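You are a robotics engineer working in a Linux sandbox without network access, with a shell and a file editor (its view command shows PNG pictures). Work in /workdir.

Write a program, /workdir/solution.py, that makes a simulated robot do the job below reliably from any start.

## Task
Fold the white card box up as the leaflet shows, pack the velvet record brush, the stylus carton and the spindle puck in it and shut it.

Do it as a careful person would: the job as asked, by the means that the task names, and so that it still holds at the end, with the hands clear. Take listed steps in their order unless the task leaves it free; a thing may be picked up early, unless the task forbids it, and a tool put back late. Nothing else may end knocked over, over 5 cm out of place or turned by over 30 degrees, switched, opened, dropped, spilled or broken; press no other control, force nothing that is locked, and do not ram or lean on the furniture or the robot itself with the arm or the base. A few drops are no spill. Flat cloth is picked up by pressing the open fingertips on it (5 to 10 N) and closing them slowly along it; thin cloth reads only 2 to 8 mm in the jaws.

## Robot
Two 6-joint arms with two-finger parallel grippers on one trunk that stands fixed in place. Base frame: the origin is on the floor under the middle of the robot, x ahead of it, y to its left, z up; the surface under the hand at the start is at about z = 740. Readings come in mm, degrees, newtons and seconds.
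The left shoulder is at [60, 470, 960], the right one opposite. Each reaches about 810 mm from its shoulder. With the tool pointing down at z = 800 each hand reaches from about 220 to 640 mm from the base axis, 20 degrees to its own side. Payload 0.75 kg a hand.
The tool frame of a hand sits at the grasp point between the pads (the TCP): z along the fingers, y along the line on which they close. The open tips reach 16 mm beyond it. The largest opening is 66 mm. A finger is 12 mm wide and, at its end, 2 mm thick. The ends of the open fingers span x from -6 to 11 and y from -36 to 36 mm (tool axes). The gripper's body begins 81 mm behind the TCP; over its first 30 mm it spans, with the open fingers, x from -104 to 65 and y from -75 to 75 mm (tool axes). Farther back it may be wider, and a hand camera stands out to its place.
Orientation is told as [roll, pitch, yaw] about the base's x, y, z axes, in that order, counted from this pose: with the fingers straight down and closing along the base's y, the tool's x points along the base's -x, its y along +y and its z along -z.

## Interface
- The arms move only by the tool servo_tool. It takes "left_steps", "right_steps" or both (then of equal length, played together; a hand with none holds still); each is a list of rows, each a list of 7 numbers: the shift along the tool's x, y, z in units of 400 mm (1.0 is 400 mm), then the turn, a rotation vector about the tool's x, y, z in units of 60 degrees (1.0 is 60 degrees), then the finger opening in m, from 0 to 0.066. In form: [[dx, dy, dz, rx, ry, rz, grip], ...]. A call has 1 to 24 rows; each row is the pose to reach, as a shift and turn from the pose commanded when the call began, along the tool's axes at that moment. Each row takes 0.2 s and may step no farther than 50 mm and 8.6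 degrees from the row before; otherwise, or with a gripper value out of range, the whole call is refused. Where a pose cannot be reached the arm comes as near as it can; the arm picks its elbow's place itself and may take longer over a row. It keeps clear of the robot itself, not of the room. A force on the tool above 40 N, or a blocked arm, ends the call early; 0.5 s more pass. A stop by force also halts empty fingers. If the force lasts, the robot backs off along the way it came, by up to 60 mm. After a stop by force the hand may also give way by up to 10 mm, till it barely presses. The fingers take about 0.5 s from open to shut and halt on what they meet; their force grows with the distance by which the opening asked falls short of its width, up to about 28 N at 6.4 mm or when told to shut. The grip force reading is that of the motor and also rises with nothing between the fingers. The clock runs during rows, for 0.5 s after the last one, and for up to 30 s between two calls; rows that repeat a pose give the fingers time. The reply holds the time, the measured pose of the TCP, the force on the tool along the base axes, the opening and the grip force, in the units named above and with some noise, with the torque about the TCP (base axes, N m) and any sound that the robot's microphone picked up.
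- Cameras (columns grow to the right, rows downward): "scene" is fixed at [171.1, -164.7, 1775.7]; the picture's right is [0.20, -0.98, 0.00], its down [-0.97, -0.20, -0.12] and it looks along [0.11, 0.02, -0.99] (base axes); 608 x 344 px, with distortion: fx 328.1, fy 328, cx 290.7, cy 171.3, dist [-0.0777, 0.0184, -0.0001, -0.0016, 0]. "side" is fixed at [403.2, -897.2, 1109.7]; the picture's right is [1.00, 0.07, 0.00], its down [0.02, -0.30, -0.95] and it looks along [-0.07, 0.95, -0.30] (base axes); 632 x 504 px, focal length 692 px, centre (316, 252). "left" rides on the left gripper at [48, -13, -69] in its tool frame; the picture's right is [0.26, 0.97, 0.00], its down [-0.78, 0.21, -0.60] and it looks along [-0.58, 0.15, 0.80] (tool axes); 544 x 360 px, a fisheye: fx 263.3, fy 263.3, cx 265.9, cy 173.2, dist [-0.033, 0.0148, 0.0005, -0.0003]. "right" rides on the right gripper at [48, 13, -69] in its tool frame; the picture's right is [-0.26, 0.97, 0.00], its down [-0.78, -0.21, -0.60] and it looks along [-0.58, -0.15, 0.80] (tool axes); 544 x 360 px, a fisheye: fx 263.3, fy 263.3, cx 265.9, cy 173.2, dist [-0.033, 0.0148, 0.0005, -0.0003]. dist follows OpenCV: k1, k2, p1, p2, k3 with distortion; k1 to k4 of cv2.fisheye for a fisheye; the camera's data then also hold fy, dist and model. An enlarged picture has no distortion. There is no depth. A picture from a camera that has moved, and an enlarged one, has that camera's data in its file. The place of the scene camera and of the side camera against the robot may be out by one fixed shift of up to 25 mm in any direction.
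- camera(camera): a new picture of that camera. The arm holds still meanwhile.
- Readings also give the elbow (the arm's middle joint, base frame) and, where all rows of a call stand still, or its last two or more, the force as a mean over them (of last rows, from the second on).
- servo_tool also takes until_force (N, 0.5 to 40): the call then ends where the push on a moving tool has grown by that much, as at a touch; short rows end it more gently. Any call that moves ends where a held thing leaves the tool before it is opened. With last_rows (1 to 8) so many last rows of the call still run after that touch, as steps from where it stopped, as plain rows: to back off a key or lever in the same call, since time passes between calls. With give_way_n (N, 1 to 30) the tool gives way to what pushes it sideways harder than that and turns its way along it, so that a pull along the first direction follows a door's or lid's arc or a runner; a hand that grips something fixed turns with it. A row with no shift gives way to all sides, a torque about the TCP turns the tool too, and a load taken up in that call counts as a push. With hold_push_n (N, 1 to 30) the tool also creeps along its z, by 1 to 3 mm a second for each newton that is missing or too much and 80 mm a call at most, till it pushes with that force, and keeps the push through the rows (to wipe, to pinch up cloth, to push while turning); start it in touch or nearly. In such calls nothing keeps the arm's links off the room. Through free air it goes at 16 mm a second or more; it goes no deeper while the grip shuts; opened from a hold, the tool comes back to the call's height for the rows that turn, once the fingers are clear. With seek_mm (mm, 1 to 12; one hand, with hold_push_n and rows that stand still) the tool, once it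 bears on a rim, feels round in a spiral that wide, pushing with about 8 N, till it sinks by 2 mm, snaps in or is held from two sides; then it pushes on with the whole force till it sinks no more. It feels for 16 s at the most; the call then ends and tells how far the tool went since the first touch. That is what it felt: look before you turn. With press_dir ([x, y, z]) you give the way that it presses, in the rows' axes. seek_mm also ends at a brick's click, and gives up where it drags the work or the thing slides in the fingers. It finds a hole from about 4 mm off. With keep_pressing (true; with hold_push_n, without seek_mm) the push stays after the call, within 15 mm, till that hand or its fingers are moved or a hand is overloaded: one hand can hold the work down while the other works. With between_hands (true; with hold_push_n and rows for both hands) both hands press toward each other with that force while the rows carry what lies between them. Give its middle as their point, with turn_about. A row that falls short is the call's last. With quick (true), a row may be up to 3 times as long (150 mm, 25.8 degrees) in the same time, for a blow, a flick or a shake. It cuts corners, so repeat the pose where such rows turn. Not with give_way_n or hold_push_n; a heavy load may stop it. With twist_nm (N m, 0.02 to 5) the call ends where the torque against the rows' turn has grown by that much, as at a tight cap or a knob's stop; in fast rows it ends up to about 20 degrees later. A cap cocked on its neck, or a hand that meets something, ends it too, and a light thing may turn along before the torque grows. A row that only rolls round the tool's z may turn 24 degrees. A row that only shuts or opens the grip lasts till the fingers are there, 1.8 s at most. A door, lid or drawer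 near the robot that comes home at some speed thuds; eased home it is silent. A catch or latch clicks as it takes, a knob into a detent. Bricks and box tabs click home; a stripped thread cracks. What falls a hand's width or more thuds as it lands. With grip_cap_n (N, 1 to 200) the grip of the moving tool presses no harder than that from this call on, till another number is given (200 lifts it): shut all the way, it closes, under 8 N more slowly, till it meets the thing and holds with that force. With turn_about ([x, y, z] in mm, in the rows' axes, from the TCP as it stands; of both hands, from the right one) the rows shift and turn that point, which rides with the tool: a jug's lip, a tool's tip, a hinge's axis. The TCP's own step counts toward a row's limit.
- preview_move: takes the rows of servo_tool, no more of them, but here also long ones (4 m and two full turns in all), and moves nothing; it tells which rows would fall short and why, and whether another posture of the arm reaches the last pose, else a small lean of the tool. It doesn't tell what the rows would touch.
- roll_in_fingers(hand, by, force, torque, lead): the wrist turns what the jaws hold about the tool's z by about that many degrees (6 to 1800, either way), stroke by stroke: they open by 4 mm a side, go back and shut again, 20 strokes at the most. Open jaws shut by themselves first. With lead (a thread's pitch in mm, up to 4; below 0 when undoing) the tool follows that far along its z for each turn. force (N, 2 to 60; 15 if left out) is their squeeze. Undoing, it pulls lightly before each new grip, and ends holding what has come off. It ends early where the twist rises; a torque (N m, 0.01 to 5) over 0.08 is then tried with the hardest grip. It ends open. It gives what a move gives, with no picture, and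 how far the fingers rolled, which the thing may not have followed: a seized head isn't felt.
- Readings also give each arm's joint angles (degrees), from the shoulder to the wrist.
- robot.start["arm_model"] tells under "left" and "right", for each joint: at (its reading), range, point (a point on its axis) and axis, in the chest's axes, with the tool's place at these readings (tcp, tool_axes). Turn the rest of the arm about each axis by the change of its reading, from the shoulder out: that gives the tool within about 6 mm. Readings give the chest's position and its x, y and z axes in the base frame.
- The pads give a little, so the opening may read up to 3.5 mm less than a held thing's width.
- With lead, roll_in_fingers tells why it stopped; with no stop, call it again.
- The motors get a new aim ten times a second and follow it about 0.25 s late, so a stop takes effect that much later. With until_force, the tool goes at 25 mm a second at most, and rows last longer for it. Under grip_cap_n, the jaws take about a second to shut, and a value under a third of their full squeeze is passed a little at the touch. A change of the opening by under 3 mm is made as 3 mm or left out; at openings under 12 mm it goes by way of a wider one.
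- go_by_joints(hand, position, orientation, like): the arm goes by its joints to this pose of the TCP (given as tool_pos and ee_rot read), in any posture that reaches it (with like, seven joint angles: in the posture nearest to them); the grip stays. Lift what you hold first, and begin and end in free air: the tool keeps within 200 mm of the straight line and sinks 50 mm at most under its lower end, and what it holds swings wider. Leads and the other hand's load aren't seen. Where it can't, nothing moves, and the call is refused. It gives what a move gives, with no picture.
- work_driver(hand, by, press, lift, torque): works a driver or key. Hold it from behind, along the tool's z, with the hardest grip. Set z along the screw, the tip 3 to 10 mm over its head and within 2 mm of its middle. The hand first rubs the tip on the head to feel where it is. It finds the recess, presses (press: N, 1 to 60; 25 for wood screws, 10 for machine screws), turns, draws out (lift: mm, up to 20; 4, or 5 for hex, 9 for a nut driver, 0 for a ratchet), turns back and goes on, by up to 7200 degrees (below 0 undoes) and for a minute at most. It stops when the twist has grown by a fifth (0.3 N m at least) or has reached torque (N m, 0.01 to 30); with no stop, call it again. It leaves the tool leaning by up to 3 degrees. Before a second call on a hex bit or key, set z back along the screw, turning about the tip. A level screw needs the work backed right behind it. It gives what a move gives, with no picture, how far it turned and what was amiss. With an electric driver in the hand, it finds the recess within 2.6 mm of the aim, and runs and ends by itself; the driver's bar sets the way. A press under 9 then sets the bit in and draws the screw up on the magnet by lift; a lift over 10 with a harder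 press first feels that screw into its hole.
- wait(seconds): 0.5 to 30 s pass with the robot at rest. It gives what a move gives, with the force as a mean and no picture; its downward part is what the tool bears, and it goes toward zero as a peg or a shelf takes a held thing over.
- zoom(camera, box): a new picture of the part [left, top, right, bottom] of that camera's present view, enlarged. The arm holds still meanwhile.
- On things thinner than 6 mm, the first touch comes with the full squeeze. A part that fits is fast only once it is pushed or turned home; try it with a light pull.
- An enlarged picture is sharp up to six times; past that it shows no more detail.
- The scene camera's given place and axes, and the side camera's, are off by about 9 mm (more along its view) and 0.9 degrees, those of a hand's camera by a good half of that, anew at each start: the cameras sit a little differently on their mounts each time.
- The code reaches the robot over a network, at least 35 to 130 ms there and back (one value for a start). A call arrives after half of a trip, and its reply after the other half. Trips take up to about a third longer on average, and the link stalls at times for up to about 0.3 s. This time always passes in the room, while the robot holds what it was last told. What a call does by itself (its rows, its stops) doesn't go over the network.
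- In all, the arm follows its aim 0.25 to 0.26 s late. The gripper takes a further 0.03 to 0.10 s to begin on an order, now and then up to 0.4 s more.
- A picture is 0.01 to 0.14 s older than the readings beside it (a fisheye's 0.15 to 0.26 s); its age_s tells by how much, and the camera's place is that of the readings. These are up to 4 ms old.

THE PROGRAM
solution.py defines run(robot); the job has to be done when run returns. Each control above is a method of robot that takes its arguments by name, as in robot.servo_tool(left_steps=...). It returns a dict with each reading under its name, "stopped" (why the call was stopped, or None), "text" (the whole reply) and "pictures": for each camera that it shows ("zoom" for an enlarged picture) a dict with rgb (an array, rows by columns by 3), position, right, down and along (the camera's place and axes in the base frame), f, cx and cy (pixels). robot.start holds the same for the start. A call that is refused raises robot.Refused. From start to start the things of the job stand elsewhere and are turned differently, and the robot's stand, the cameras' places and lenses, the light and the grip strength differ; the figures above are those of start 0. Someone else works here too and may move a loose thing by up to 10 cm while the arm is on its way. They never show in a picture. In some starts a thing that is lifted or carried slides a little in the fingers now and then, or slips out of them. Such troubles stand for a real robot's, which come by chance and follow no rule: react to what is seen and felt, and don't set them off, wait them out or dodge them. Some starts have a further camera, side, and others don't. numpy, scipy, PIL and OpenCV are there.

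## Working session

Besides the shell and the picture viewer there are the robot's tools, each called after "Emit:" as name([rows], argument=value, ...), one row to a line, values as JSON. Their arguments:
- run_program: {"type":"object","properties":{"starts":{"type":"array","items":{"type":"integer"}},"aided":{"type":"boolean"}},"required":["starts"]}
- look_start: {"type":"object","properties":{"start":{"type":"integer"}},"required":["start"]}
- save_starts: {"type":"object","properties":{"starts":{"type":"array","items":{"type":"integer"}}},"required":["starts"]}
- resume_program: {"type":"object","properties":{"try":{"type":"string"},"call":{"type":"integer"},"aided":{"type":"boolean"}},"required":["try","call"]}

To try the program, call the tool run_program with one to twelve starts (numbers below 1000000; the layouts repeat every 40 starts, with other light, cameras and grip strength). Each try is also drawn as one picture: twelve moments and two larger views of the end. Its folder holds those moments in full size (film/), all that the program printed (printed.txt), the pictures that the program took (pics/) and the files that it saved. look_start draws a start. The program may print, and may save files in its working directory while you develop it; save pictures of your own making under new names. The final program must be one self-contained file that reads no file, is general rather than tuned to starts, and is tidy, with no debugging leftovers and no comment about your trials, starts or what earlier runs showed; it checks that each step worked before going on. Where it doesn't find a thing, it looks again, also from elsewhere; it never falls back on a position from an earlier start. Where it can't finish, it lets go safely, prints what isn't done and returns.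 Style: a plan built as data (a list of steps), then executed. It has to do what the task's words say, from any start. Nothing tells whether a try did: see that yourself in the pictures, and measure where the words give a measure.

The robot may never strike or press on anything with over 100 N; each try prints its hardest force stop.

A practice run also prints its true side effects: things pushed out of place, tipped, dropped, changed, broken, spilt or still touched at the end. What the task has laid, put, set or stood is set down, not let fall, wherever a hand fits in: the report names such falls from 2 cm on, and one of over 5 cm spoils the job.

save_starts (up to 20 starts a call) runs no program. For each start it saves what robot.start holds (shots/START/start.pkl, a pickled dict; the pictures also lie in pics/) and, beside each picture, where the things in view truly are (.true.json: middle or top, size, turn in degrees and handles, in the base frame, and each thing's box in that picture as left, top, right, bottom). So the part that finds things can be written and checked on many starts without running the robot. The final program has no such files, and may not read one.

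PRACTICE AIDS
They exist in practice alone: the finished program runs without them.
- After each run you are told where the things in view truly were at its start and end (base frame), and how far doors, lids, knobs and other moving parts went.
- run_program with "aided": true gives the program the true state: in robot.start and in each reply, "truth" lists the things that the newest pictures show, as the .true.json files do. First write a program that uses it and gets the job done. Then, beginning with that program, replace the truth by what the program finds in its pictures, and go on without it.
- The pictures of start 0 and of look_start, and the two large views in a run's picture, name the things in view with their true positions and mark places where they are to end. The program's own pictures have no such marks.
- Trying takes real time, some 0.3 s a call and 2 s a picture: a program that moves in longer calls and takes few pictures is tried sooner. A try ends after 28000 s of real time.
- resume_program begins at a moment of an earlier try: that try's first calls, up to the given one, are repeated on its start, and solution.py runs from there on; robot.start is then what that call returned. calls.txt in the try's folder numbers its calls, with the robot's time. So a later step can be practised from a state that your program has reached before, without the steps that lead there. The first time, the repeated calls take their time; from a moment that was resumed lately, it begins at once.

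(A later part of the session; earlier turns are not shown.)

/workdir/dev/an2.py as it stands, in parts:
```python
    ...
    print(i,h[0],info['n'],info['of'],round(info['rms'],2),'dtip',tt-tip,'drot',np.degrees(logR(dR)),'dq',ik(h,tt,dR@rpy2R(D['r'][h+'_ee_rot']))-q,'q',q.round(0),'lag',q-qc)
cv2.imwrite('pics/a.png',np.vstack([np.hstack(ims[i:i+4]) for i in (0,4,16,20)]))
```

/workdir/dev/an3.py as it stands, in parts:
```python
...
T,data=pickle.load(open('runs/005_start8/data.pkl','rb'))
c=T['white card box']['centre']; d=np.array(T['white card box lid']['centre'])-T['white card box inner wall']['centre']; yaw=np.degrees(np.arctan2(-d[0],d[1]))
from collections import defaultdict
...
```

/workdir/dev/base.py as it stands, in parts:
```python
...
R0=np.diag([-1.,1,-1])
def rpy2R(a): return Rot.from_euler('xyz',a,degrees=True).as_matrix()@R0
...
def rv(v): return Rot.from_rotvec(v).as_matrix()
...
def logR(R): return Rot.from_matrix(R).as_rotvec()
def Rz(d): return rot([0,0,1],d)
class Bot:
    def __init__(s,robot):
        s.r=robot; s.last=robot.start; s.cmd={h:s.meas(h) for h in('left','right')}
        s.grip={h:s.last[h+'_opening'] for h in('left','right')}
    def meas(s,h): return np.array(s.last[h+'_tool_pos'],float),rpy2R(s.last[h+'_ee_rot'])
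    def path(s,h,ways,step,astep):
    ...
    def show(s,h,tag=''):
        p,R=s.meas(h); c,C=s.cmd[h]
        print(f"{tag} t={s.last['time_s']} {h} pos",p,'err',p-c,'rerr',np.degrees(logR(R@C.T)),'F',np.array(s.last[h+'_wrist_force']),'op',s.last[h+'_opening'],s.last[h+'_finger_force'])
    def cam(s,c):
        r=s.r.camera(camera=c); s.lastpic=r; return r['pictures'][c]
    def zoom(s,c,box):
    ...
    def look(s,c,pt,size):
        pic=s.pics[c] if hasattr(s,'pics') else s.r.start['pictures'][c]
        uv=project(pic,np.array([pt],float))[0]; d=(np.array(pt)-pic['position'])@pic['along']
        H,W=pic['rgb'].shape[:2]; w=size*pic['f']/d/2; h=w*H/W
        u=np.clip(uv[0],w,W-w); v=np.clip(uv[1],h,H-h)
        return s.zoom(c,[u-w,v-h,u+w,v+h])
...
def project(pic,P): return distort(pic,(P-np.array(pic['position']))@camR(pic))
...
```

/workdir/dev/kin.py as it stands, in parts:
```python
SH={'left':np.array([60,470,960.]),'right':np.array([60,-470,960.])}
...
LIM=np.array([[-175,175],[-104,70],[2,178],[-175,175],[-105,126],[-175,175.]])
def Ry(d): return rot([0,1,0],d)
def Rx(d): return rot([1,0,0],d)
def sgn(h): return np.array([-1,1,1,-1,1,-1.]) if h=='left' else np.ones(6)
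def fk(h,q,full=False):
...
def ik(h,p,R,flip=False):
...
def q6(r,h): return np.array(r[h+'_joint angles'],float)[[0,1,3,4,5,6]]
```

```bash
cd /workdir
cat > dev/bot.py <<'E'
HS=('left','right')
TIP=np.array([3.5,0,16])
def grav(h,q):
    p,R,pts,ax=fk(h,q,True); el,w=pts[2],pts[3]
    ms=[((SH[h]+el)/2,.8,2),((el+w)/2,.7,3),(w+R[:,2]*80,.9,6)]
    return np.array([sum(np.cross(x-pts[j],[0,0,-9.81*m])@ax[j] for x,m,n in ms if j<n) for j in range(6)])/1000*sgn(h)
def unit(v): v=np.array(v,float); return v/np.linalg.norm(v)
def frame(z,y):
    z=unit(z); x=unit(np.cross(y,z)); return np.c_[x,np.cross(z,x),z]
class Arm:
    def __init__(s,h,r,off):
        s.h=h; s.off=np.array(off,float); s.read(r); s.qc=s.q.copy(); s.qd=s.q.copy(); s.dir=np.zeros(6); s.bias=np.zeros(6); s.g=r[h+'_opening']
    def read(s,r):
        h=s.h; j=q6(r,h); q=ik(h,r[h+'_tool_pos'],rpy2R(r[h+'_ee_rot']),j[4]<0)
        s.q=j if q is None or abs(q-j).max()>2 else q; s.F=np.array(r[h+'_wrist_force']); s.open=r[h+'_opening']
        s.rp=np.array(r[h+'_tool_pos'],float); s.rR=rpy2R(r[h+'_ee_rot'])
    def tip(s,q=None):
        p,R=fk(s.h,(s.q if q is None else q)+s.off); return p+R@TIP,R
    def solve(s,p,R):
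        q=ik(s.h,np.array(p)-R@TIP,R)
        if q is None: raise RuntimeError(f'unreachable {s.h} {p}')
        return q-s.off
    def band(s,q):
        g=grav(s.h,q); return np.array([.15,.5+.07*g[1],.35,.2,.3,.18]),np.array([0,.21*(g[1]-4.3),-.65*(g[2]-3.6),0,1.2*g[4],0])
    def command(s,q):
        s.dir=np.clip(s.dir+(q-s.qd)/.12,-1,1); s.qd=q; w,sag=s.band(q)
        return q-sag-s.bias+w*s.dir
    def learn(s,k=.6):
        s.bias+=k*np.clip(s.q-s.qd,-1.5,1.5)
class Rig:
    def __init__(s,robot,offs):
        s.r=robot; s.last=robot.start; s.a={h:Arm(h,s.last,offs[h]) for h in HS}
    def line(s,h,ways,step,astep):
        a=s.a[h]; p,R=a.tip(a.qd); g=a.g; out=[]
        for w in ways:
            p1=p if w[0] is None else np.array(w[0],float); R1=R if w[1] is None else w[1]
            if len(w)>2 and w[2] is not None: g=w[2]
            d=logR(R.T@R1); n=max(1,int(np.ceil(max(np.linalg.norm(p1-p)/step,np.degrees(np.linalg.norm(d))/astep)-1e-6)))
            for i in range(1,n+1): out.append((a.solve(p+(p1-p)*i/n,R@rv(d*i/n)),g))
            p,R=p1,R1
        return out
    def joints(s,h,ways):
        a=s.a[h]; q=a.qd; g=a.g; out=[]
        for w in ways:
            q1=a.solve(w[0],w[1])
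            if len(w)>2 and w[2] is not None: g=w[2]
            n=1
            while True:
                P=[fk(h,q+(q1-q)*i/n) for i in range(n+1)]
                if all(np.linalg.norm(A[0]-B[0])<30 and np.linalg.norm(logR(A[1].T@B[1]))<.105 for A,B in zip(P,P[1:])): break
                n=int(n*1.3)+1
            out+=[(q+(q1-q)*i/n,g) for i in range(1,n+1)]; q=q1
        return out
    def go(s,left=None,right=None,step=25,astep=6,**kw):
        return s.play({h:s.line(h,w,step,astep) for h,w in(('left',left),('right',right)) if w},**kw)
    def fly(s,left=None,right=None):
        P={h:s.joints(h,w) for h,w in(('left',left),('right',right)) if w}
        s.play(P)
        for h in P: s.a[h].learn()
    def play(s,P,**kw):
        n=max(map(len,P.values()))
        for h in P: P[h]=P[h]+[P[h][-1]]*(n-len(P[h]))
        for i in range(0,n,24):
            args={}
            for h in P:
                a=s.a[h]; p,R=fk(h,a.qc); rows=[]
                for q,g in P[h][i:i+24]:
                    if (q<LIM[:,0]).any() or (q>LIM[:,1]).any(): print('!! limit',h,q)
                    a.qc=a.command(q); a.g=g; p1,R1=fk(h,a.qc)
                    rows.append([*map(float,R.T@(p1-p)/400),*map(float,np.degrees(logR(R.T@R1))/60),float(np.clip(g,0,66))/1000])
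                args[h+'_steps']=rows
            s.last=s.r.servo_tool(**args,**kw)
            for h in HS: s.a[h].read(s.last)
            for k in s.last:
                if 'reach' in k or 'sound' in k or 'hear' in k: print('!!',k,s.last[k])
            if s.last['stopped']:
                print('stopped',s.last['stopped'])
                for h in P: a=s.a[h]; a.qc=a.q.copy(); a.qd=a.q.copy()
                return False
        return True
    def settle(s,h,tol=1.,n=3):
        a=s.a[h]
        for i in range(n):
            if np.linalg.norm(a.tip()[0]-a.tip(a.qd)[0])<tol: break
            e=a.qd-a.q; w,_=a.band(a.q); big=abs(e)>np.array([.06,.06,.08,.15,.15,.3])
            flip=big&(np.sign(e)!=np.sign(a.dir))
            a.bias-=np.where(big,e,0)*np.where(flip,.7,.9); a.dir=np.where(big,np.sign(e),a.dir)
            s.play({h:[(a.qd,a.g)]*2})
    def show(s,h,tag='',B=None):
        a=s.a[h]; p,R=a.tip(); c,C=a.tip(a.qd); M=np.eye(3) if B is None else B[1]; o=0 if B is None else B[0]
        print(f"{tag} t={s.last['time_s']} {h[0]} tip",M.T@(p-o),'err',M.T@(p-c),'F',M.T@a.F,'op',a.open,s.last[h+'_finger_force'])
    def cam(s,c):
        s.lp=s.r.camera(camera=c); return s.lp['pictures'][c]
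    def zoom(s,c,box):
        s.lp=s.r.zoom(camera=c,box=[int(b) for b in box]); return s.lp['pictures']['zoom']
    def look(s,c,pt,size):
        pic=s.pics[c] if hasattr(s,'pics') else s.r.start['pictures'][c]
        uv=project(pic,np.array([pt],float))[0]; d=(np.array(pt)-pic['position'])@pic['along']
        H,W=pic['rgb'].shape[:2]; w=size*pic['f']/d/2; h=w*H/W
        u=np.clip(uv[0],w,W-w); v=np.clip(uv[1],h,H-h)
        return s.zoom(c,[u-w,v-h,u+w,v+h])
SHORT={'right side':'RS','left side':'LS','right front ear':'RFE','left front ear':'LFE','right back ear':'RBE','left back ear':'LBE','front wall':'FW','wall top':'WT','inner wall':'IW','back wall':'BW','lid':'LID','right lid wing':'RW','left lid wing':'LW','lid flap':'FL'}
def tru(r,tag=''):
    o={}
    for t in r.get('truth',[]):
        n=t['name'].replace('white card box ','')
        if n in SHORT: o[SHORT[n]]=t['now']
        elif n=='white card box': o['box']=(t['centre'],t['yaw'],t['tilt'])
    print('   truth',tag,' '.join(f'{k}={v}' for k,v in o.items() if k=='box' or abs(v)>.5)); return o
OFF8={'left':[-1.11,-0.3,0.04,2.84,0.3,-2.88],'right':[0.68,-0.72,1.15,-0.36,-2.83,0.07]}
E
cat > dev/e5.py <<'E'
def run(robot):
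    g=Rig(robot,OFF8); c=np.array([343,69,740.]); M=Rz(3.3); B=(c,M)
    W=lambda x,y,z: c+M@[x,y,z]
    Rh=Rz(70)@Ry(-35)@R0
    Rl=M@Ry(10)@Rz(-90)@Ry(-10)@R0
    g.fly(left=[(W(115,60,150),Rl,66)],right=[(W(-30,-120,150),Rh,0)])
    g.show('left','',B); g.show('right','',B)
    g.go(right=[(W(-20,-50,15),None)]); g.show('right','',B); g.settle('right'); g.show('right','settled',B)
    for z in (6,3,0,-4,-8,-12,-16):
        g.go(right=[(W(-20,-50,z),None)]); g.show('right',z,B)
    # outer finger is the one toward +x
    def F(u,z,R=Rl):
        s=np.sign(R[:,1]@M[:,0]); return (W(86.6+u,55,1.5+z)-R[:,1]*s*33,R)
    def shw(tag):
        p,R=g.a['left'].tip(); s=np.sign(R[:,1]@M[:,0]); f=M.T@(p+R[:,1]*s*33-c)-[86.6,0,1.5]; print(tag,'finger',f,'F',M.T@g.a['left'].F); tru(g.last)
    g.go(left=[F(61,12)]); g.settle('left'); shw('above')
    g.go(left=[F(61,-4)],step=5); shw('down')
    g.go(left=[F(50,-3)],step=3); shw('in')
    g.look('side',W(80,30,30),300); tru(g.lp)
    arc=lambda r,a: F(r*np.cos(np.radians(a)),r*np.sin(np.radians(a)))
    g.go(left=[arc(50,a) for a in (2,5,8,11,14,17)]); shw('17')
    g.look('side',W(80,30,30),300); tru(g.lp)
    g.go(left=[arc(48,22),arc(45,30),arc(42,40),arc(42,50)]); shw('50')
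    g.look('side',W(80,30,30),300); tru(g.lp)
    a0=50
    for a in (60,90,110,125,140):
        g.go(left=[arc(42,x) for x in np.arange(a0,a+1,5)]); shw(a); g.cam('scene'); tru(g.lp)
        a0=max(10,a-65); g.go(left=[arc(42,x) for x in np.arange(a,a0-1,-10)]); shw('back'); 
        g.last=robot.wait(seconds=3); tru(g.last)
    g.look('side',W(80,30,30),300); tru(g.lp)
E
cat dev/base.py dev/kin.py dev/bot.py dev/e5.py > solution.py
```

```text
(no output)
```

Emit:
run_program(starts=[8], aided=true)

```text
start 8: the program ran to its end; ended at 71 s after 44 calls; force stops 0; side effects: care box is still touched; picture: runs/008_start8/film.png
truly, at the start (base frame, mm): white card box middle [343.0, 69.0, 741.0], turned 3.0 degrees; velvet record brush middle [423.0, -366.0, 750.0], turned -64.0 degrees; white card box inside top [342.0, 71.0, 743.0], turned 3.0 degrees; stylus carton middle [437.0, -241.0, 749.0], turned 93.0 degrees; spindle puck middle [465.0, -150.0, 748.0], turned 19.0 degrees; white card box back wall middle [336.0, 177.0, 741.0], turned to -0.0 degrees (shut 90.0, open 0.0); white card box left side middle [230.0, 62.0, 741.0], turned to -0.0 degrees (shut 90.0, open 0.0); white card box right side middle [456.0, 76.0, 741.0], turned to -0.0 degrees (shut 90.0, open 0.0); white card box front wall middle [349.0, -39.0, 741.0], turned to -0.0 degrees (shut 90.0, open 0.0); white card box left back ear middle [223.0, 170.0, 741.0], turned to 0.0 degrees (shut 90.0, open 0.0); white card box right back ear middle [449.0, 183.0, 741.0], turned to 0.0 degrees (shut 90.0, open 0.0); white card box wall top middle [351.0, -69.0, 741.0], turned to -0.0 degrees (shut 90.0, open 0.0); white card box left front ear middle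 [236.0, -45.0, 741.0], turned to -0.0 degrees (shut 90.0, open 0.0); white card box right front ear middle [462.0, -32.0, 741.0], turned to -0.0 degrees (shut 90.0, open 0.0); white card box inner wall middle [352.0, -98.0, 741.0], turned to -0.0 degrees (shut 90.0, open 0.0); white card box lid middle [330.0, 280.0, 741.0], turned to 0.0 degrees (shut 90.0, open 0.0)
truly, at the end (base frame, mm): white card box middle [345.0, 82.0, 741.0], turned 6.0 degrees; velvet record brush middle [423.0, -366.0, 750.0], turned -64.0 degrees; white card box inside top [345.0, 83.0, 743.0], turned 6.0 degrees; stylus carton middle [437.0, -241.0, 749.0], turned 93.0 degrees; spindle puck middle [465.0, -150.0, 748.0], turned 19.0 degrees; white card box front wall middle [356.0, -26.0, 742.0], turned to 0.0 degrees (shut 90.0, open 0.0); white card box wall top middle [359.0, -56.0, 742.0], turned to -0.0 degrees (shut 90.0, open 0.0); white card box right side middle [458.0, 93.0, 741.0], turned to 0.0 degrees (shut 90.0, open 0.0); white card box right back ear middle [447.0, 200.0, 742.0], turned to 0.0 degrees (shut 90.0, open 0.0); white card box left front ear middle [244.0, -36.0, 742.0], turned to 0.0 degrees (shut 90.0, open 0.0); white card box left side middle [233.0, 71.0, 742.0], turned to 0.0 degrees (shut 90.0, open 0.0); white card box back wall middle [335.0, 189.0, 741.0], turned to 0.0 degrees (shut 90.0, open 0.0); white card box inner wall middle [362.0, -85.0, 742.0], turned to -0.0 degrees (shut 90.0, open 0.0); white card box right front ear middle [468.0, -14.0, 742.0], turned to 0.0 degrees (shut 90.0, open 0.0); white card box left back ear middle [222.0, 178.0, 742.0], turned to 0.0 degrees (shut 90.0, open 0.0); white card box right lid wing middle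 [426.0, 305.0, 742.0], turned to 0.0 degrees (shut 90.0, open 0.0)
truly, parts that move: white card box back wall turns from 90 (shut) to 0 (open) degrees: -0 at the start, -0 to -0 on the way, 0 at the end; white card box left side turns from 90 (shut) to 0 (open) degrees: -0 at the start, -0 to -0 on the way, 0 at the end; white card box right side turns from 90 (shut) to 0 (open) degrees: -0 at the start, -0 to -0 on the way, 0 at the end; white card box front wall turns from 90 (shut) to 0 (open) degrees: -0 at the start, -0 to -0 on the way, 0 at the end; white card box left back ear turns from 90 (shut) to 0 (open) degrees: 0 at the start, 0 to 0 on the way, 0 at the end; white card box right back ear turns from 90 (shut) to 0 (open) degrees: 0 at the start, 0 to 0 on the way, 0 at the end; white card box wall top turns from 90 (shut) to 0 (open) degrees: -0 at the start, -0 to -0 on the way, -0 at the end; white card box left front ear turns from 90 (shut) to 0 (open) degrees: -0 at the start, -0 to -0 on the way, 0 at the end
9] F [-4.3 -6.4  6.8] op 0.0 18.9
0 t=12.0 r tip [-17.1 -47.6   7. ] err [2.9 2.4 7. ] F [-6.4 -6.6  9.6] op 0.0 18.7
-4 t=13.0 r tip [-15.4 -45.8   6.9] err [ 4.6  4.2 10.9] F [-6.  -8.5 13.8] op 0.0 19.2
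-8 t=13.7 r tip [-14.7 -44.2   6.8] err [ 5.3  5.8 14.8] F [-6.4 -9.4 16.2] op 0.0 19.2
-12 t=14.5 r tip [-13.4 -42.7   6.6] err [ 6.6  7.3 18.6] F [ -5.9 -10.3  18.8] op 0.0 18.5
-16 t=15.3 r tip [-12.4 -41.2   6.7] err [ 7.6  8.8 22.7] F [ -7.5 -10.9  21.5] op 0.0 18.5
above finger [59.8 56.5  9.9] F [10.1 -7.2 -5.5]
   truth  box=([348.0, 79.0, 741.0], 4.0, 0)
down finger [60.1 55.1  1.1] F [-5.8  7.3  8.8]
   truth  box=([348.0, 79.0, 741.0], 4.0, 0)
in finger [58.1 56.1  1.1] F [17.1 -7.9 -4.6]
   truth  box=([347.0, 80.0, 741.0], 4.0, 0)
   truth  box=([347.0, 80.0, 741.0], 4.0, 0)
17 finger [48.  56.  13.6] F [10.2 -8.8 -5.4]
   truth  box=([345.0, 81.0, 741.0], 6.0, 0)
   truth  box=([345.0, 81.0, 741.0], 6.0, 0)
50 finger [27.6 54.7 31.5] F [11.2 -9.4 -3.9]
   truth  box=([345.0, 81.0, 741.0], 6.0, 0)
   truth  box=([345.0, 81.0, 741.0], 6.0, 0)
60 finger [21.3 54.3 35.9] F [11.  -8.2 -2.7]
   truth  box=([345.0, 81.0, 741.0], 6.0, 0)
   truth  box=([345.0, 81.0, 741.0], 6.0, 0)
back finger [41.4 53.1  9.5] F [-8.5  7.3  3.2]
   truth  box=([345.0, 81.0, 741.0], 6.0, 0)
   truth  box=([345.0, 81.0, 741.0], 6.0, 0)
90 finger [ 0.2 54.8 41.2] F [ 9.3 -7.9 -3.5]
   truth  box=([345.0, 81.0, 741.0], 6.0, 0)
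   truth  box=([345.0, 81.0, 741.0], 6.0, 0)
back finger [36.2 54.3 23.2] F [-9.5  8.7  1.5]
   truth  box=([345.0, 81.0, 741.0], 6.0, 0)
   truth  box=([345.0, 81.0, 741.0], 6.0, 0)
110 finger [-13.5  54.2  39. ] F [ 9.7 -8.7 -4.7]
   truth  box=([345.0, 81.0, 741.0], 6.0, 0)
   truth  box=([345.0, 81.0, 741.0], 6.0, 0)
back finger [26.4 55.3 34.2] F [-9.5  7.4  1.3]
   truth  box=([345.0, 81.0, 741.0], 6.0, 0)
   truth  box=([345.0, 82.0, 741.0], 6.0, 0)
125 finger [-23.8  54.5  34.9] F [ 8.7 -8.  -3.6]
   truth  box=([345.0, 82.0, 741.0], 6.0, 0)
   truth  box=([345.0, 82.0, 741.0], 6.0, 0)
back finger [16.7 54.8 39.9] F [-8.2  7.1  2.6]
   truth  box=([345.0, 82.0, 741.0], 6.0, 0)
   truth  box=([345.0, 82.0, 741.0], 6.0, 0)
140 finger [-31.4  55.2  25.7] F [ 6.9 -6.7 -4.1]
   truth  box=([345.0, 82.0, 741.0], 6.0, 0)
   truth  box=([345.0, 82.0, 741.0], 6.0, 0)
back finger [ 6.7 55.6 42.4] F [-9.5  6.6  1.3]
   truth  box=([345.0, 82.0, 741.0], 6.0, 0)
   truth  box=([345.0, 82.0, 741.0], 6.0, 0)
   truth  box=([345.0, 82.0, 741.0], 6.0, 0)
```

```bash
cd /workdir; head -8 runs/008_start8/printed.txt; cat > dev/mont.py <<'E'
import cv2,numpy as np,glob,sys
def mont(fs,cols=3,w=520,out='pics/a.png',gam=.8):
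    I=[]
    for f in fs:
        i=cv2.imread(f); i=cv2.resize(i,(w,int(i.shape[0]*w/i.shape[1])),interpolation=cv2.INTER_AREA); i=(255*(i/255.)**gam).astype(np.uint8)
        cv2.putText(i,f.split('/')[-1][:-4],(4,14),0,.5,(0,255,255),1); I.append(i)
    H=max(i.shape[0] for i in I); I=[cv2.copyMakeBorder(i,0,H-i.shape[0],0,0,0) for i in I]
    while len(I)%cols: I.append(I[0]*0)
    cv2.imwrite(out,np.vstack([np.hstack(I[k:k+cols]) for k in range(0,len(I),cols)]))
if __name__=='__main__':
    d=sorted(glob.glob('runs/'+sys.argv[1]+'*'))[-1] if sys.argv[1]!='last' else sorted(glob.glob('runs/*'))[-1]
    fs=[f for f in sorted(glob.glob(d+'/'+sys.argv[2]+'.png')) if '/000_' not in f]
    if len(sys.argv)>3: fs=eval('fs['+sys.argv[3]+']') if ':' in sys.argv[3] else [fs[int(k)] for k in sys.argv[3].split(',')]
    cols=int(sys.argv[4]) if len(sys.argv)>4 else 3
    mont(fs,min(cols,len(fs)),int(sys.argv[5]) if len(sys.argv)>5 else 480); print(d,len(fs))
E
python3 dev/mont.py last 'pics/*zoom' 0:2
```

```text
 t=4.6 l tip [115.6  58.5 154.6] err [ 0.6 -1.5  4.6] F [-10.6   7.5   0.3] op 66.0 0.0
 t=4.6 r tip [ -26.8 -120.6  149.9] err [ 3.2 -0.6 -0.1] F [1.  1.9 4. ] op 0.0 18.4
 t=6.6 r tip [-16.8 -50.2  16.4] err [ 3.2 -0.2  1.4] F [-4.8 -5.8  4.3] op 0.0 19.0
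settled t=9.5 r tip [-19.3 -50.   14.6] err [ 0.7 -0.  -0.4] F [ 6.1  7.8 -7.7] op 0.0 18.7
6 t=10.5 r tip [-18.6 -50.1   7.7] err [ 1.4 -0.1  1.7] F [-4.6 -4.8  5.6] op 0.0 18.5
3 t=11.3 r tip [-17.8 -48.8   6.9] err [2.2 1.2 3.9] F [-4.3 -6.4  6.8] op 0.0 18.9
0 t=12.0 r tip [-17.1 -47.6   7. ] err [2.9 2.4 7. ] F [-6.4 -6.6  9.6] op 0.0 18.7
-4 t=13.0 r tip [-15.4 -45.8   6.9] err [ 4.6  4.2 10.9] F [-6.  -8.5 13.8] op 0.0 19.2
runs/008_start8 2
```

View /workdir/pics/a.png

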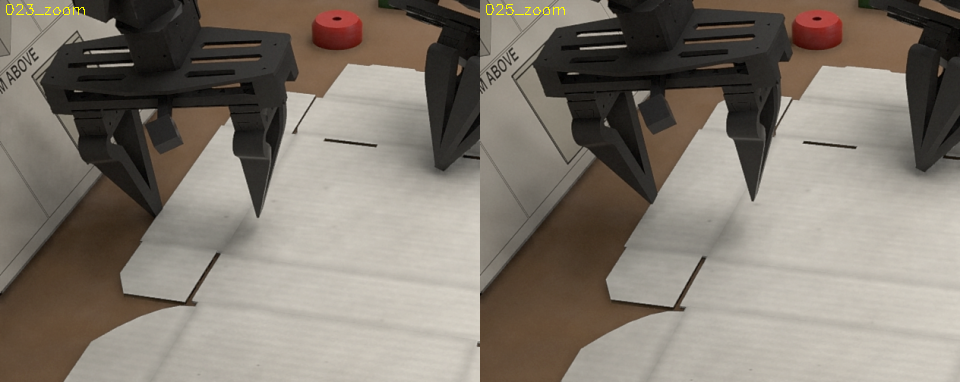

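```bash
cd /workdir
cat > dev/e6.py <<'E'
def run(robot):
    g=Rig(robot,OFF8); c=np.array([343,69,740.]); M=Rz(3.3); B=(c,M)
    W=lambda x,y,z: c+M@[x,y,z]
    Rh=M@Rz(-90)@Ry(-5)@R0
    g.fly(left=[(W(0,60,120),Rh,66)],right=[(W(0,-220,120),R0,66)])
    g.go(left=[(W(0,40,15),None)]); g.settle('left'); g.go(left=[(W(0,40,-16),None)],step=6); g.show('left','hold',B); g.cam('scene'); tru(g.lp)
    for tilt in (55,35,15):
        T=tru(g.last)['box']; c=np.array([*T[0][:2],740.])
        Rl=M@Rx(tilt)@R0
        def F(u,z,R=Rl): return (W(0,-193.4-u,z)+R[:,1]*33,R)
        def shw(tag):
            p,R=g.a['right'].tip(); f=M.T@(p-R[:,1]*33-c)+[0,193.4,0]; print(tilt,tag,'finger',f,'F',M.T@g.a['right'].F,end=''); tru(g.last)
        g.go(right=[F(30,40),F(8,12)]); g.settle('right'); shw('above')
        g.go(right=[F(8,-2)],step=5); shw('down')
        for u in (0,-6,-12,-18):
            g.go(right=[F(u,-2)],step=3); shw(u)
        g.zoom('right',[100,70,300,230])
        for z in (3,8,14,22):
            g.go(right=[F(-18,z)],step=3); shw(z)
        g.cam('right')
        g.go(right=[F(30,30)]); shw('away')
E
cat dev/base.py dev/kin.py dev/bot.py dev/e6.py > solution.py
```

```text
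(no output)
```

Emit:
run_program(starts=[8], aided=true)

```text
start 8: the program ran to its end; ended at 55 s after 53 calls; force stops 1, the hardest at 47 N; side effects: none; picture: runs/009_start8/film.png
truly, at the start (base frame, mm): white card box middle [343.0, 69.0, 741.0], turned 3.0 degrees; velvet record brush middle [423.0, -366.0, 750.0], turned -64.0 degrees; white card box inside top [342.0, 71.0, 743.0], turned 3.0 degrees; stylus carton middle [437.0, -241.0, 749.0], turned 93.0 degrees; spindle puck middle [465.0, -150.0, 748.0], turned 19.0 degrees; white card box back wall middle [336.0, 177.0, 741.0], turned to -0.0 degrees (shut 90.0, open 0.0); white card box left side middle [230.0, 62.0, 741.0], turned to -0.0 degrees (shut 90.0, open 0.0); white card box right side middle [456.0, 76.0, 741.0], turned to -0.0 degrees (shut 90.0, open 0.0); white card box front wall middle [349.0, -39.0, 741.0], turned to -0.0 degrees (shut 90.0, open 0.0); white card box left back ear middle [223.0, 170.0, 741.0], turned to 0.0 degrees (shut 90.0, open 0.0); white card box right back ear middle [449.0, 183.0, 741.0], turned to 0.0 degrees (shut 90.0, open 0.0); white card box wall top middle [351.0, -69.0, 741.0], turned to -0.0 degrees (shut 90.0, open 0.0); white card box left front ear middle [236.0, -45.0, 741.0], turned to -0.0 degrees (shut 90.0, open 0.0); white card box right front ear middle [462.0, -32.0, 741.0], turned to -0.0 degrees (shut 90.0, open 0.0); white card box inner wall middle [352.0, -98.0, 741.0], turned to -0.0 degrees (shut 90.0, open 0.0); white card box lid middle [330.0, 280.0, 741.0], turned to 0.0 degrees (shut 90.0, open 0.0)
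truly, at the end (base frame, mm): white card box middle [341.0, 121.0, 742.0], turned 7.0 degrees; velvet record brush middle [423.0, -366.0, 750.0], turned -64.0 degrees; white card box inside top [341.0, 123.0, 743.0], turned 7.0 degrees; stylus carton middle [437.0, -241.0, 749.0], turned 93.0 degrees; spindle puck middle [465.0, -150.0, 748.0], turned 19.0 degrees; white card box inner wall middle [360.0, -45.0, 743.0], turned to 0.5 degrees (shut 90.0, open 0.0); white card box wall top middle [357.0, -16.0, 742.0], turned to 0.8 degrees (shut 90.0, open 0.0); white card box front wall middle [354.0, 14.0, 742.0], turned to 0.9 degrees (shut 90.0, open 0.0); white card box left side middle [229.0, 108.0, 742.0], turned to 0.0 degrees (shut 90.0, open 0.0); white card box right side middle [454.0, 134.0, 742.0], turned to 0.0 degrees (shut 90.0, open 0.0); white card box back wall middle [329.0, 229.0, 741.0], turned to -0.0 degrees (shut 90.0, open 0.0); white card box left front ear middle [241.0, 1.0, 742.0], turned to 0.0 degrees (shut 90.0, open 0.0); white card box right front ear middle [466.0, 27.0, 742.0], turned to 0.0 degrees (shut 90.0, open 0.0); white card box left back ear middle [217.0, 215.0, 742.0], turned to 0.1 degrees (shut 90.0, open 0.0); white card box right back ear middle [441.0, 241.0, 742.0], turned to 0.0 degrees (shut 90.0, open 0.0); white card box lid middle [317.0, 331.0, 741.0], turned to -0.0 degrees (shut 90.0, open 0.0)
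truly, parts that move: white card box back wall turns from 90 (shut) to 0 (open) degrees: -0 at the start, -0 to 0.1 on the way, -0 at the end; white card box left side turns from 90 (shut) to 0 (open) degrees: -0 at the start, -0 to -0 on the way, 0 at the end; white card box right side turns from 90 (shut) to 0 (open) degrees: -0 at the start, -0 to -0 on the way, 0 at the end; white card box front wall turns from 90 (shut) to 0 (open) degrees: -0 at the start, -0 to 2.4 on the way, 0.9 at the end; white card box left back ear turns from 90 (shut) to 0 (open) degrees: 0 at the start, 0 to 0.1 on the way, 0.1 at the end; white card box right back ear turns from 90 (shut) to 0 (open) degrees: 0 at the start, 0 to 0 on the way, 0 at the end; white card box wall top turns from 90 (shut) to 0 (open) degrees: -0 at the start, -0 to 0.8 on the way, 0.8 at the end; white card box left front ear turns from 90 (shut) to 0 (open) degrees: -0 at the start, -0 to -0 on the way, 0 at the end
13.5] F [ 6.8  4.  -7.6]   truth  box=([346.0, 85.0, 741.0], 6.0, 0)
55 22 finger [-1.8 16.9 20.7] F [ 6.9  3.5 -7.9]   truth  box=([346.0, 85.0, 741.0], 6.0, 0)
55 away finger [ -1.5 -27.5  30.4] F [ 6.1  4.  -6.8]   truth  box=([346.0, 85.0, 741.0], 6.0, 0)
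   truth  box=([346.0, 85.0, 741.0], 6.0, 0)
35 above finger [-0.1 -8.1 11.1] F [-5.  -4.8  3.7]   truth  box=([346.0, 85.0, 741.0], 6.0, 0)
35 down finger [ 1.5 -6.9  1.9] F [ -8.7 -12.1  14.7]   truth  box=([346.0, 85.0, 742.0], 6.0, 0)
35 0 finger [ 3.8 -3.8  1.9] F [-12.8 -18.7  17.1]   truth  box=([346.0, 85.0, 742.0], 6.0, 0)
35 -6 finger [5.  7.  1.7] F [-7.4 -7.7 10.1]   truth  box=([345.0, 93.0, 742.0], 7.0, 0)
35 -12 finger [ 4.9 13.1  1.8] F [-6.2 -7.5 10.5]   truth  box=([344.0, 99.0, 742.0], 7.0, 0)
35 -18 finger [ 4.7 18.1  1.8] F [ -7.6 -10.6  11.6]   truth  box=([344.0, 104.0, 742.0], 7.0, 0)
35 3 finger [ 1.5 18.9  1.6] F [ 5.5  2.5 -6.6]   truth  box=([344.0, 104.0, 741.0], 7.0, 0)
35 8 finger [ 0.8 19.7  7.5] F [ 7.1  5.  -5.9]   truth  box=([343.0, 105.0, 742.0], 7.0, 0)
35 14 finger [-0.3 19.5 12.4] F [ 6.9  4.8 -6.2]   truth  box=([343.0, 105.0, 741.0], 7.0, 0)
35 22 finger [-0.8 19.1 19.9] F [ 7.3  5.5 -6.1]   truth  box=([343.0, 105.0, 741.0], 7.0, 0)
35 away finger [ -1.2 -26.5  28.9] F [ 7.   5.1 -5.7]   truth  box=([343.0, 105.0, 741.0], 7.0, 0)
   truth  box=([343.0, 105.0, 741.0], 7.0, 0)
15 above finger [ 1.9 -8.3 11.8] F [ 8.6  8.2 -4.7]   truth  box=([343.0, 105.0, 741.0], 7.0, 0)
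15 down finger [ 1.2 -8.5  1.5] F [-3.9 -4.7  9.4]   truth  box=([343.0, 105.0, 742.0], 7.0, 0)
15 0 finger [ 2.6 -5.   1.4] F [ -9.6 -12.2   7.2]   truth  box=([343.0, 105.0, 742.0], 7.0, 0)
15 -6 finger [4.  0.5 1.3] F [ -8.  -13.4   6.4]   truth  box=([343.0, 105.0, 741.0], 7.0, 0)
15 -12 finger [4.1 8.3 1.6] F [ -6.2 -12.7   7.1]   truth  box=([342.0, 113.0, 742.0], 7.0, 0)
15 -18 finger [ 4.4 13.7  1.6] F [ -8.  -11.6   6.1]   truth  box=([342.0, 119.0, 741.0], 7.0, 0)
15 3 finger [ 2.1 15.3  1.8] F [ 0.7  0.4 -5. ]   truth  box=([341.0, 120.0, 741.0], 6.0, 0)
15 8 finger [ 2.  16.5  7.3] F [ 3.2  1.8 -6.3]   truth  box=([341.0, 121.0, 742.0], 7.0, 0) WT=0.7 FW=2.4
15 14 finger [ 1.1 15.4 10.1] F [ 5.3  3.9 -8.4]   truth  box=([341.0, 121.0, 742.0], 7.0, 0) WT=0.8 FW=0.9
15 22 finger [ 1.  13.7 15.4] F [ 5.2  2.7 -9.1]   truth  box=([341.0, 121.0, 742.0], 7.0, 0) WT=0.8 FW=0.9
15 away finger [  1.  -27.6  30.7] F [ 8.7  7.7 -4. ]   truth  box=([341.0, 121.0, 742.0], 7.0, 0) WT=0.8 FW=0.9
```

```bash
cd /workdir; head -30 runs/009*/printed.txt | cut -c1-170
```

```text
stopped stopped in row 6 (left hand): the force on the tool passed its limit at 47 N (the readings are from after the stop); the commanded pose is now the measured one
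hold t=10.1 l tip [ 2.4 36.   4.8] err [0. 0. 0.] F [ 1.4 -3.2  2.9] op 66.0 0.0
   truth  box=([344.0, 66.0, 741.0], 3.0, 0)
   truth  box=([344.0, 66.0, 741.0], 3.0, 0)
55 above finger [-0.7 -8.1 12.1] F [-1.  -1.5 -5.5]   truth  box=([344.0, 66.0, 741.0], 3.0, 0)
55 down finger [ 0.3 -6.9  1.8] F [-6.5 -6.9  9.8]   truth  box=([344.0, 66.0, 741.0], 3.0, 0)
55 0 finger [ 3.7 -2.7  1.8] F [ -8.4 -11.8  12.9]   truth  box=([344.0, 66.0, 741.0], 3.0, 0)
55 -6 finger [1.7 7.6 1.4] F [-3.3 -3.2  7.6]   truth  box=([345.0, 74.0, 741.0], 5.0, 0)
55 -12 finger [ 3.  10.8  1.8] F [-5.7 -6.4  6.4]   truth  box=([345.0, 77.0, 741.0], 5.0, 0)
55 -18 finger [ 3.1 16.9  1.8] F [-5.1 -7.   8.3]   truth  box=([346.0, 84.0, 742.0], 6.0, 0)
55 3 finger [-0.3 17.4  3.2] F [ 6.7  4.1 -8. ]   truth  box=([346.0, 85.0, 742.0], 6.0, 0)
55 8 finger [-1.1 17.6  7.4] F [ 6.7  3.2 -7.1]   truth  box=([346.0, 85.0, 741.0], 6.0, 0)
55 14 finger [-1.8 17.3 13.5] F [ 6.8  4.  -7.6]   truth  box=([346.0, 85.0, 741.0], 6.0, 0)
55 22 finger [-1.8 16.9 20.7] F [ 6.9  3.5 -7.9]   truth  box=([346.0, 85.0, 741.0], 6.0, 0)
55 away finger [ -1.5 -27.5  30.4] F [ 6.1  4.  -6.8]   truth  box=([346.0, 85.0, 741.0], 6.0, 0)
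   truth  box=([346.0, 85.0, 741.0], 6.0, 0)
35 above finger [-0.1 -8.1 11.1] F [-5.  -4.8  3.7]   truth  box=([346.0, 85.0, 741.0], 6.0, 0)
35 down finger [ 1.5 -6.9  1.9] F [ -8.7 -12.1  14.7]   truth  box=([346.0, 85.0, 742.0], 6.0, 0)
35 0 finger [ 3.8 -3.8  1.9] F [-12.8 -18.7  17.1]   truth  box=([346.0, 85.0, 742.0], 6.0, 0)
35 -6 finger [5.  7.  1.7] F [-7.4 -7.7 10.1]   truth  box=([345.0, 93.0, 742.0], 7.0, 0)
35 -12 finger [ 4.9 13.1  1.8] F [-6.2 -7.5 10.5]   truth  box=([344.0, 99.0, 742.0], 7.0, 0)
35 -18 finger [ 4.7 18.1  1.8] F [ -7.6 -10.6  11.6]   truth  box=([344.0, 104.0, 742.0], 7.0, 0)
35 3 finger [ 1.5 18.9  1.6] F [ 5.5  2.5 -6.6]   truth  box=([344.0, 104.0, 741.0], 7.0, 0)
35 8 finger [ 0.8 19.7  7.5] F [ 7.1  5.  -5.9]   truth  box=([343.0, 105.0, 742.0], 7.0, 0)
35 14 finger [-0.3 19.5 12.4] F [ 6.9  4.8 -6.2]   truth  box=([343.0, 105.0, 741.0], 7.0, 0)
35 22 finger [-0.8 19.1 19.9] F [ 7.3  5.5 -6.1]   truth  box=([343.0, 105.0, 741.0], 7.0, 0)
35 away finger [ -1.2 -26.5  28.9] F [ 7.   5.1 -5.7]   truth  box=([343.0, 105.0, 741.0], 7.0, 0)
   truth  box=([343.0, 105.0, 741.0], 7.0, 0)
15 above finger [ 1.9 -8.3 11.8] F [ 8.6  8.2 -4.7]   truth  box=([343.0, 105.0, 741.0], 7.0, 0)
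15 down finger [ 1.2 -8.5  1.5] F [-3.9 -4.7  9.4]   truth  box=([343.0, 105.0, 742.0], 7.0, 0)
```

```bash
cd /workdir; cat >> dev/base.py <<'E'
import builtins
def print(*a,**k):
    if '__file__' in globals() and 'solution' in __file__ or __name__!='__main__':
        with open('log.txt','a') as f: builtins.print(*a,**k,file=f)
    else: builtins.print(*a,**k)
E
cat >> dev/bot.py <<'E'
def press(g,h,force,d=(0,0,-1),maxd=35,step=3):
    a=g.a[h]; d=unit(d); p0=a.tip(a.qd)[0]; s=0
    while s<maxd:
        f=-a.F@d
        if f>=force: return True
        s+=np.clip((force-f)/2.5,1.5,5); g.go(**{h:[(p0+d*s,None)]})
    return False
E
sed -i 's/g.go(left=\[(W(0,40,-16),None)\],step=6)/g.go(left=[(W(0,40,5),None)]); press(g,"left",20)/; s/for tilt in (55,35,15)/for tilt in (50,30,10)/; s/for u in (0,-6,-12,-18)/for u in (0,-6,-12)/; s/F(-18,z)/F(-12,z)/' dev/e6.py
cat dev/base.py dev/kin.py dev/bot.py dev/e6.py > solution.py
```

```text
(no output)
```

Emit:
run_program(starts=[8], aided=true)

```text
start 8: the program ran to its end; ended at 54 s after 54 calls; force stops 0; side effects: care box is still touched; picture: runs/010_start8/film.png
truly, at the start (base frame, mm): white card box middle [343.0, 69.0, 741.0], turned 3.0 degrees; velvet record brush middle [423.0, -366.0, 750.0], turned -64.0 degrees; white card box inside top [342.0, 71.0, 743.0], turned 3.0 degrees; stylus carton middle [437.0, -241.0, 749.0], turned 93.0 degrees; spindle puck middle [465.0, -150.0, 748.0], turned 19.0 degrees; white card box back wall middle [336.0, 177.0, 741.0], turned to -0.0 degrees (shut 90.0, open 0.0); white card box left side middle [230.0, 62.0, 741.0], turned to -0.0 degrees (shut 90.0, open 0.0); white card box right side middle [456.0, 76.0, 741.0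], turned to -0.0 degrees (shut 90.0, open 0.0); white card box front wall middle [349.0, -39.0, 741.0], turned to -0.0 degrees (shut 90.0, open 0.0); white card box left back ear middle [223.0, 170.0, 741.0], turned to 0.0 degrees (shut 90.0, open 0.0); white card box right back ear middle [449.0, 183.0, 741.0], turned to 0.0 degrees (shut 90.0, open 0.0); white card box wall top middle [351.0, -69.0, 741.0], turned to -0.0 degrees (shut 90.0, open 0.0); white card box left front ear middle [236.0, -45.0, 741.0], turned to -0.0 degrees (shut 90.0, open 0.0); white card box right front ear middle [462.0, -32.0, 741.0], turned to -0.0 degrees (shut 90.0, open 0.0); white card box inner wall middle [352.0, -98.0, 741.0], turned to -0.0 degrees (shut 90.0, open 0.0); white card box lid middle [330.0, 280.0, 741.0], turned to 0.0 degrees (shut 90.0, open 0.0)
truly, at the end (base frame, mm): white card box middle [346.0, 69.0, 741.0], turned 5.0 degrees; velvet record brush middle [423.0, -366.0, 750.0], turned -64.0 degrees; white card box inside top [346.0, 70.0, 743.0], turned 5.0 degrees; stylus carton middle [437.0, -241.0, 749.0], turned 93.0 degrees; spindle puck middle [465.0, -150.0, 748.0], turned 19.0 degrees; white card box inner wall middle [360.0, -98.0, 742.0], turned to 0.7 degrees (shut 90.0, open 0.0); white card box wall top middle [358.0, -69.0, 742.0], turned to 0.5 degrees (shut 90.0, open 0.0); white card box back wall middle [337.0, 176.0, 741.0], turned to 0.0 degrees (shut 90.0, open 0.0); white card box front wall middle [355.0, -39.0, 742.0], turned to 0.0 degrees (shut 90.0, open 0.0); white card box left side middle [233.0, 59.0, 742.0], turned to 0.0 degrees (shut 90.0, open 0.0); white card box right side middle [459.0, 78.0, 742.0], turned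 to 0.0 degrees (shut 90.0, open 0.0); white card box left back ear middle [225.0, 166.0, 742.0], turned to 0.0 degrees (shut 90.0, open 0.0); white card box right back ear middle [450.0, 185.0, 742.0], turned to 0.0 degrees (shut 90.0, open 0.0); white card box left front ear middle [243.0, -48.0, 742.0], turned to 0.0 degrees (shut 90.0, open 0.0); white card box right front ear middle [468.0, -29.0, 742.0], turned to 0.0 degrees (shut 90.0, open 0.0); white card box lid middle [328.0, 279.0, 742.0], turned to -0.0 degrees (shut 90.0, open 0.0)
truly, parts that move: white card box back wall turns from 90 (shut) to 0 (open) degrees: -0 at the start, -0 to -0 on the way, 0 at the end; white card box left side turns from 90 (shut) to 0 (open) degrees: -0 at the start, -0 to -0 on the way, 0 at the end; white card box right side turns from 90 (shut) to 0 (open) degrees: -0 at the start, -0 to -0 on the way, 0 at the end; white card box front wall turns from 90 (shut) to 0 (open) degrees: -0 at the start, -0 to 6.9 on the way, 0 at the end; white card box left back ear turns from 90 (shut) to 0 (open) degrees: 0 at the start, 0 to 0 on the way, 0 at the end; white card box right back ear turns from 90 (shut) to 0 (open) degrees: 0 at the start, 0 to 0 on the way, 0 at the end; white card box wall top turns from 90 (shut) to 0 (open) degrees: -0 at the start, -0 to 6 on the way, 0.5 at the end; white card box left front ear turns from 90 (shut) to 0 (open) degrees: -0 at the start, -0 to -0 on the way, 0 at the end
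```

```bash
cd /workdir; cat runs/010*/log.txt | cut -c1-170
```

```text
hold t=10.0 l tip [ 0.7 38.8  4.5] err [ 0.7 -1.2 10.9] F [-4.   8.3 20.6] op 66.0 0.1
   truth  box=([343.0, 69.0, 741.0], 3.0, 0)
   truth  box=([343.0, 69.0, 741.0], 3.0, 0)
50 above finger [ 0.5 -7.5 12.9] F [0.9 0.7 2.6]   truth  box=([343.0, 68.0, 741.0], 3.0, 0)
50 down finger [ 2.4 -6.7  1.8] F [-7.5 -6.6  7.8]   truth  box=([343.0, 68.0, 741.0], 3.0, 0)
50 0 finger [ 5.5 -3.5  1.7] F [ -9.2 -13.5  14.3]   truth  box=([343.0, 68.0, 741.0], 3.0, 0)
50 -6 finger [10.2 -0.8  1.7] F [-10.1 -17.5  13.9]   truth  box=([344.0, 68.0, 741.0], 4.0, 0)
50 -12 finger [13.8  0.9  1.6] F [ -8.1 -22.   16.3]   truth  box=([345.0, 70.0, 741.0], 4.0, 0)
50 3 finger [11.8  0.7  1.6] F [  4.1 -10.5  -4.6]   truth  box=([345.0, 70.0, 741.0], 5.0, 0)
50 8 finger [9.4 0.5 2.5] F [ 9.2 -6.9 -8.1]   truth  box=([345.0, 70.0, 741.0], 5.0, 0)
50 14 finger [ 9.3  1.  10.2] F [ 9.  -5.7 -7.6]   truth  box=([345.0, 70.0, 741.0], 5.0, 0) IW=2.5 WT=2.6 FW=1.1
50 22 finger [ 9.1  2.8 19.1] F [ 9.6 -5.4 -6.5]   truth  box=([345.0, 70.0, 741.0], 5.0, 0) IW=5.8 WT=6.0 FW=2.5
50 away finger [  1.9 -28.   30.8] F [ 6.4  3.3 -6.8]   truth  box=([345.0, 70.0, 741.0], 5.0, 0)
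   truth  box=([345.0, 70.0, 741.0], 5.0, 0)
30 above finger [ 1.5 -8.5 11.7] F [ 6.8  5.9 -6.1]   truth  box=([345.0, 69.0, 741.0], 5.0, 0)
30 down finger [  0.8 -10.    1.6] F [-9.6 -9.8 14. ]   truth  box=([345.0, 69.0, 741.0], 5.0, 0)
30 0 finger [ 3.6 -5.8  1.5] F [-11.2 -15.7  15. ]   truth  box=([345.0, 69.0, 741.0], 5.0, 0)
30 -6 finger [ 5.5 -1.5  1.6] F [ -9.4 -15.3  11.4]   truth  box=([345.0, 69.0, 741.0], 5.0, 0)
30 -12 finger [ 6.3 -0.8  1.6] F [-16.4 -27.9  21.3]   truth  box=([346.0, 69.0, 741.0], 5.0, 0)
30 3 finger [ 5.9 -0.4  1.3] F [ -3.  -13.6  -1.4]   truth  box=([346.0, 69.0, 741.0], 5.0, 0)
30 8 finger [ 5.9 -0.4  1.6] F [ 3.8 -7.7 -7. ]   truth  box=([346.0, 69.0, 741.0], 5.0, 0)
30 14 finger [ 6.  -0.4  7.1] F [ 7.4 -6.4 -6.4]   truth  box=([346.0, 69.0, 741.0], 5.0, 0) WT=0.9 FW=2.8
30 22 finger [ 2.7  2.8 17.8] F [ 2.4 -5.4 -6.1]   truth  box=([346.0, 69.0, 741.0], 5.0, 0) IW=3.9 WT=4.4 FW=6.8
30 away finger [ -0.3 -29.7  29.7] F [ 7.5  6.5 -6.3]   truth  box=([346.0, 69.0, 741.0], 5.0, 0) IW=0.7
   truth  box=([346.0, 69.0, 741.0], 5.0, 0) IW=0.7
10 above finger [ 0.3 -8.3 11.4] F [-0.6 -0.5 -5.3]   truth  box=([346.0, 69.0, 741.0], 5.0, 0) IW=0.7
10 down finger [ 1.7 -8.   1.5] F [-8.8 -8.1  8.5]   truth  box=([346.0, 69.0, 741.0], 5.0, 0) IW=0.7
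10 0 finger [ 2.3 -5.1  1.2] F [ -7.8 -13.5   8.2]   truth  box=([346.0, 68.0, 741.0], 5.0, 0) IW=0.7
10 -6 finger [2.8 0.3 1.4] F [ -8.6 -14.1   7.6]   truth  box=([346.0, 68.0, 741.0], 5.0, 0) IW=0.7
10 -12 finger [3.1 0.6 1.1] F [-13.4 -22.9  14.3]   truth  box=([346.0, 68.0, 741.0], 5.0, 0) IW=0.6
10 3 finger [3.2 0.7 1.1] F [ -1.  -10.   -3.7]   truth  box=([346.0, 68.0, 741.0], 5.0, 0) IW=0.6
10 8 finger [3.5 0.7 3. ] F [ 3.8 -6.5 -6.3]   truth  box=([346.0, 69.0, 741.0], 5.0, 0) IW=0.6 FW=1.1
10 14 finger [3.7 1.  9.2] F [ 1.5 -6.8 -6.2]   truth  box=([346.0, 69.0, 741.0], 5.0, 0) IW=1.4 WT=1.8 FW=3.2
10 22 finger [ 3.6  2.2 18.2] F [-0.  -7.1 -5.5]   truth  box=([346.0, 69.0, 741.0], 5.0, 0) IW=4.1 WT=4.7 FW=5.3
10 away finger [  0.8 -27.9  30.3] F [ 7.6  6.8 -4.6]   truth  box=([346.0, 69.0, 741.0], 5.0, 0) IW=0.7
```

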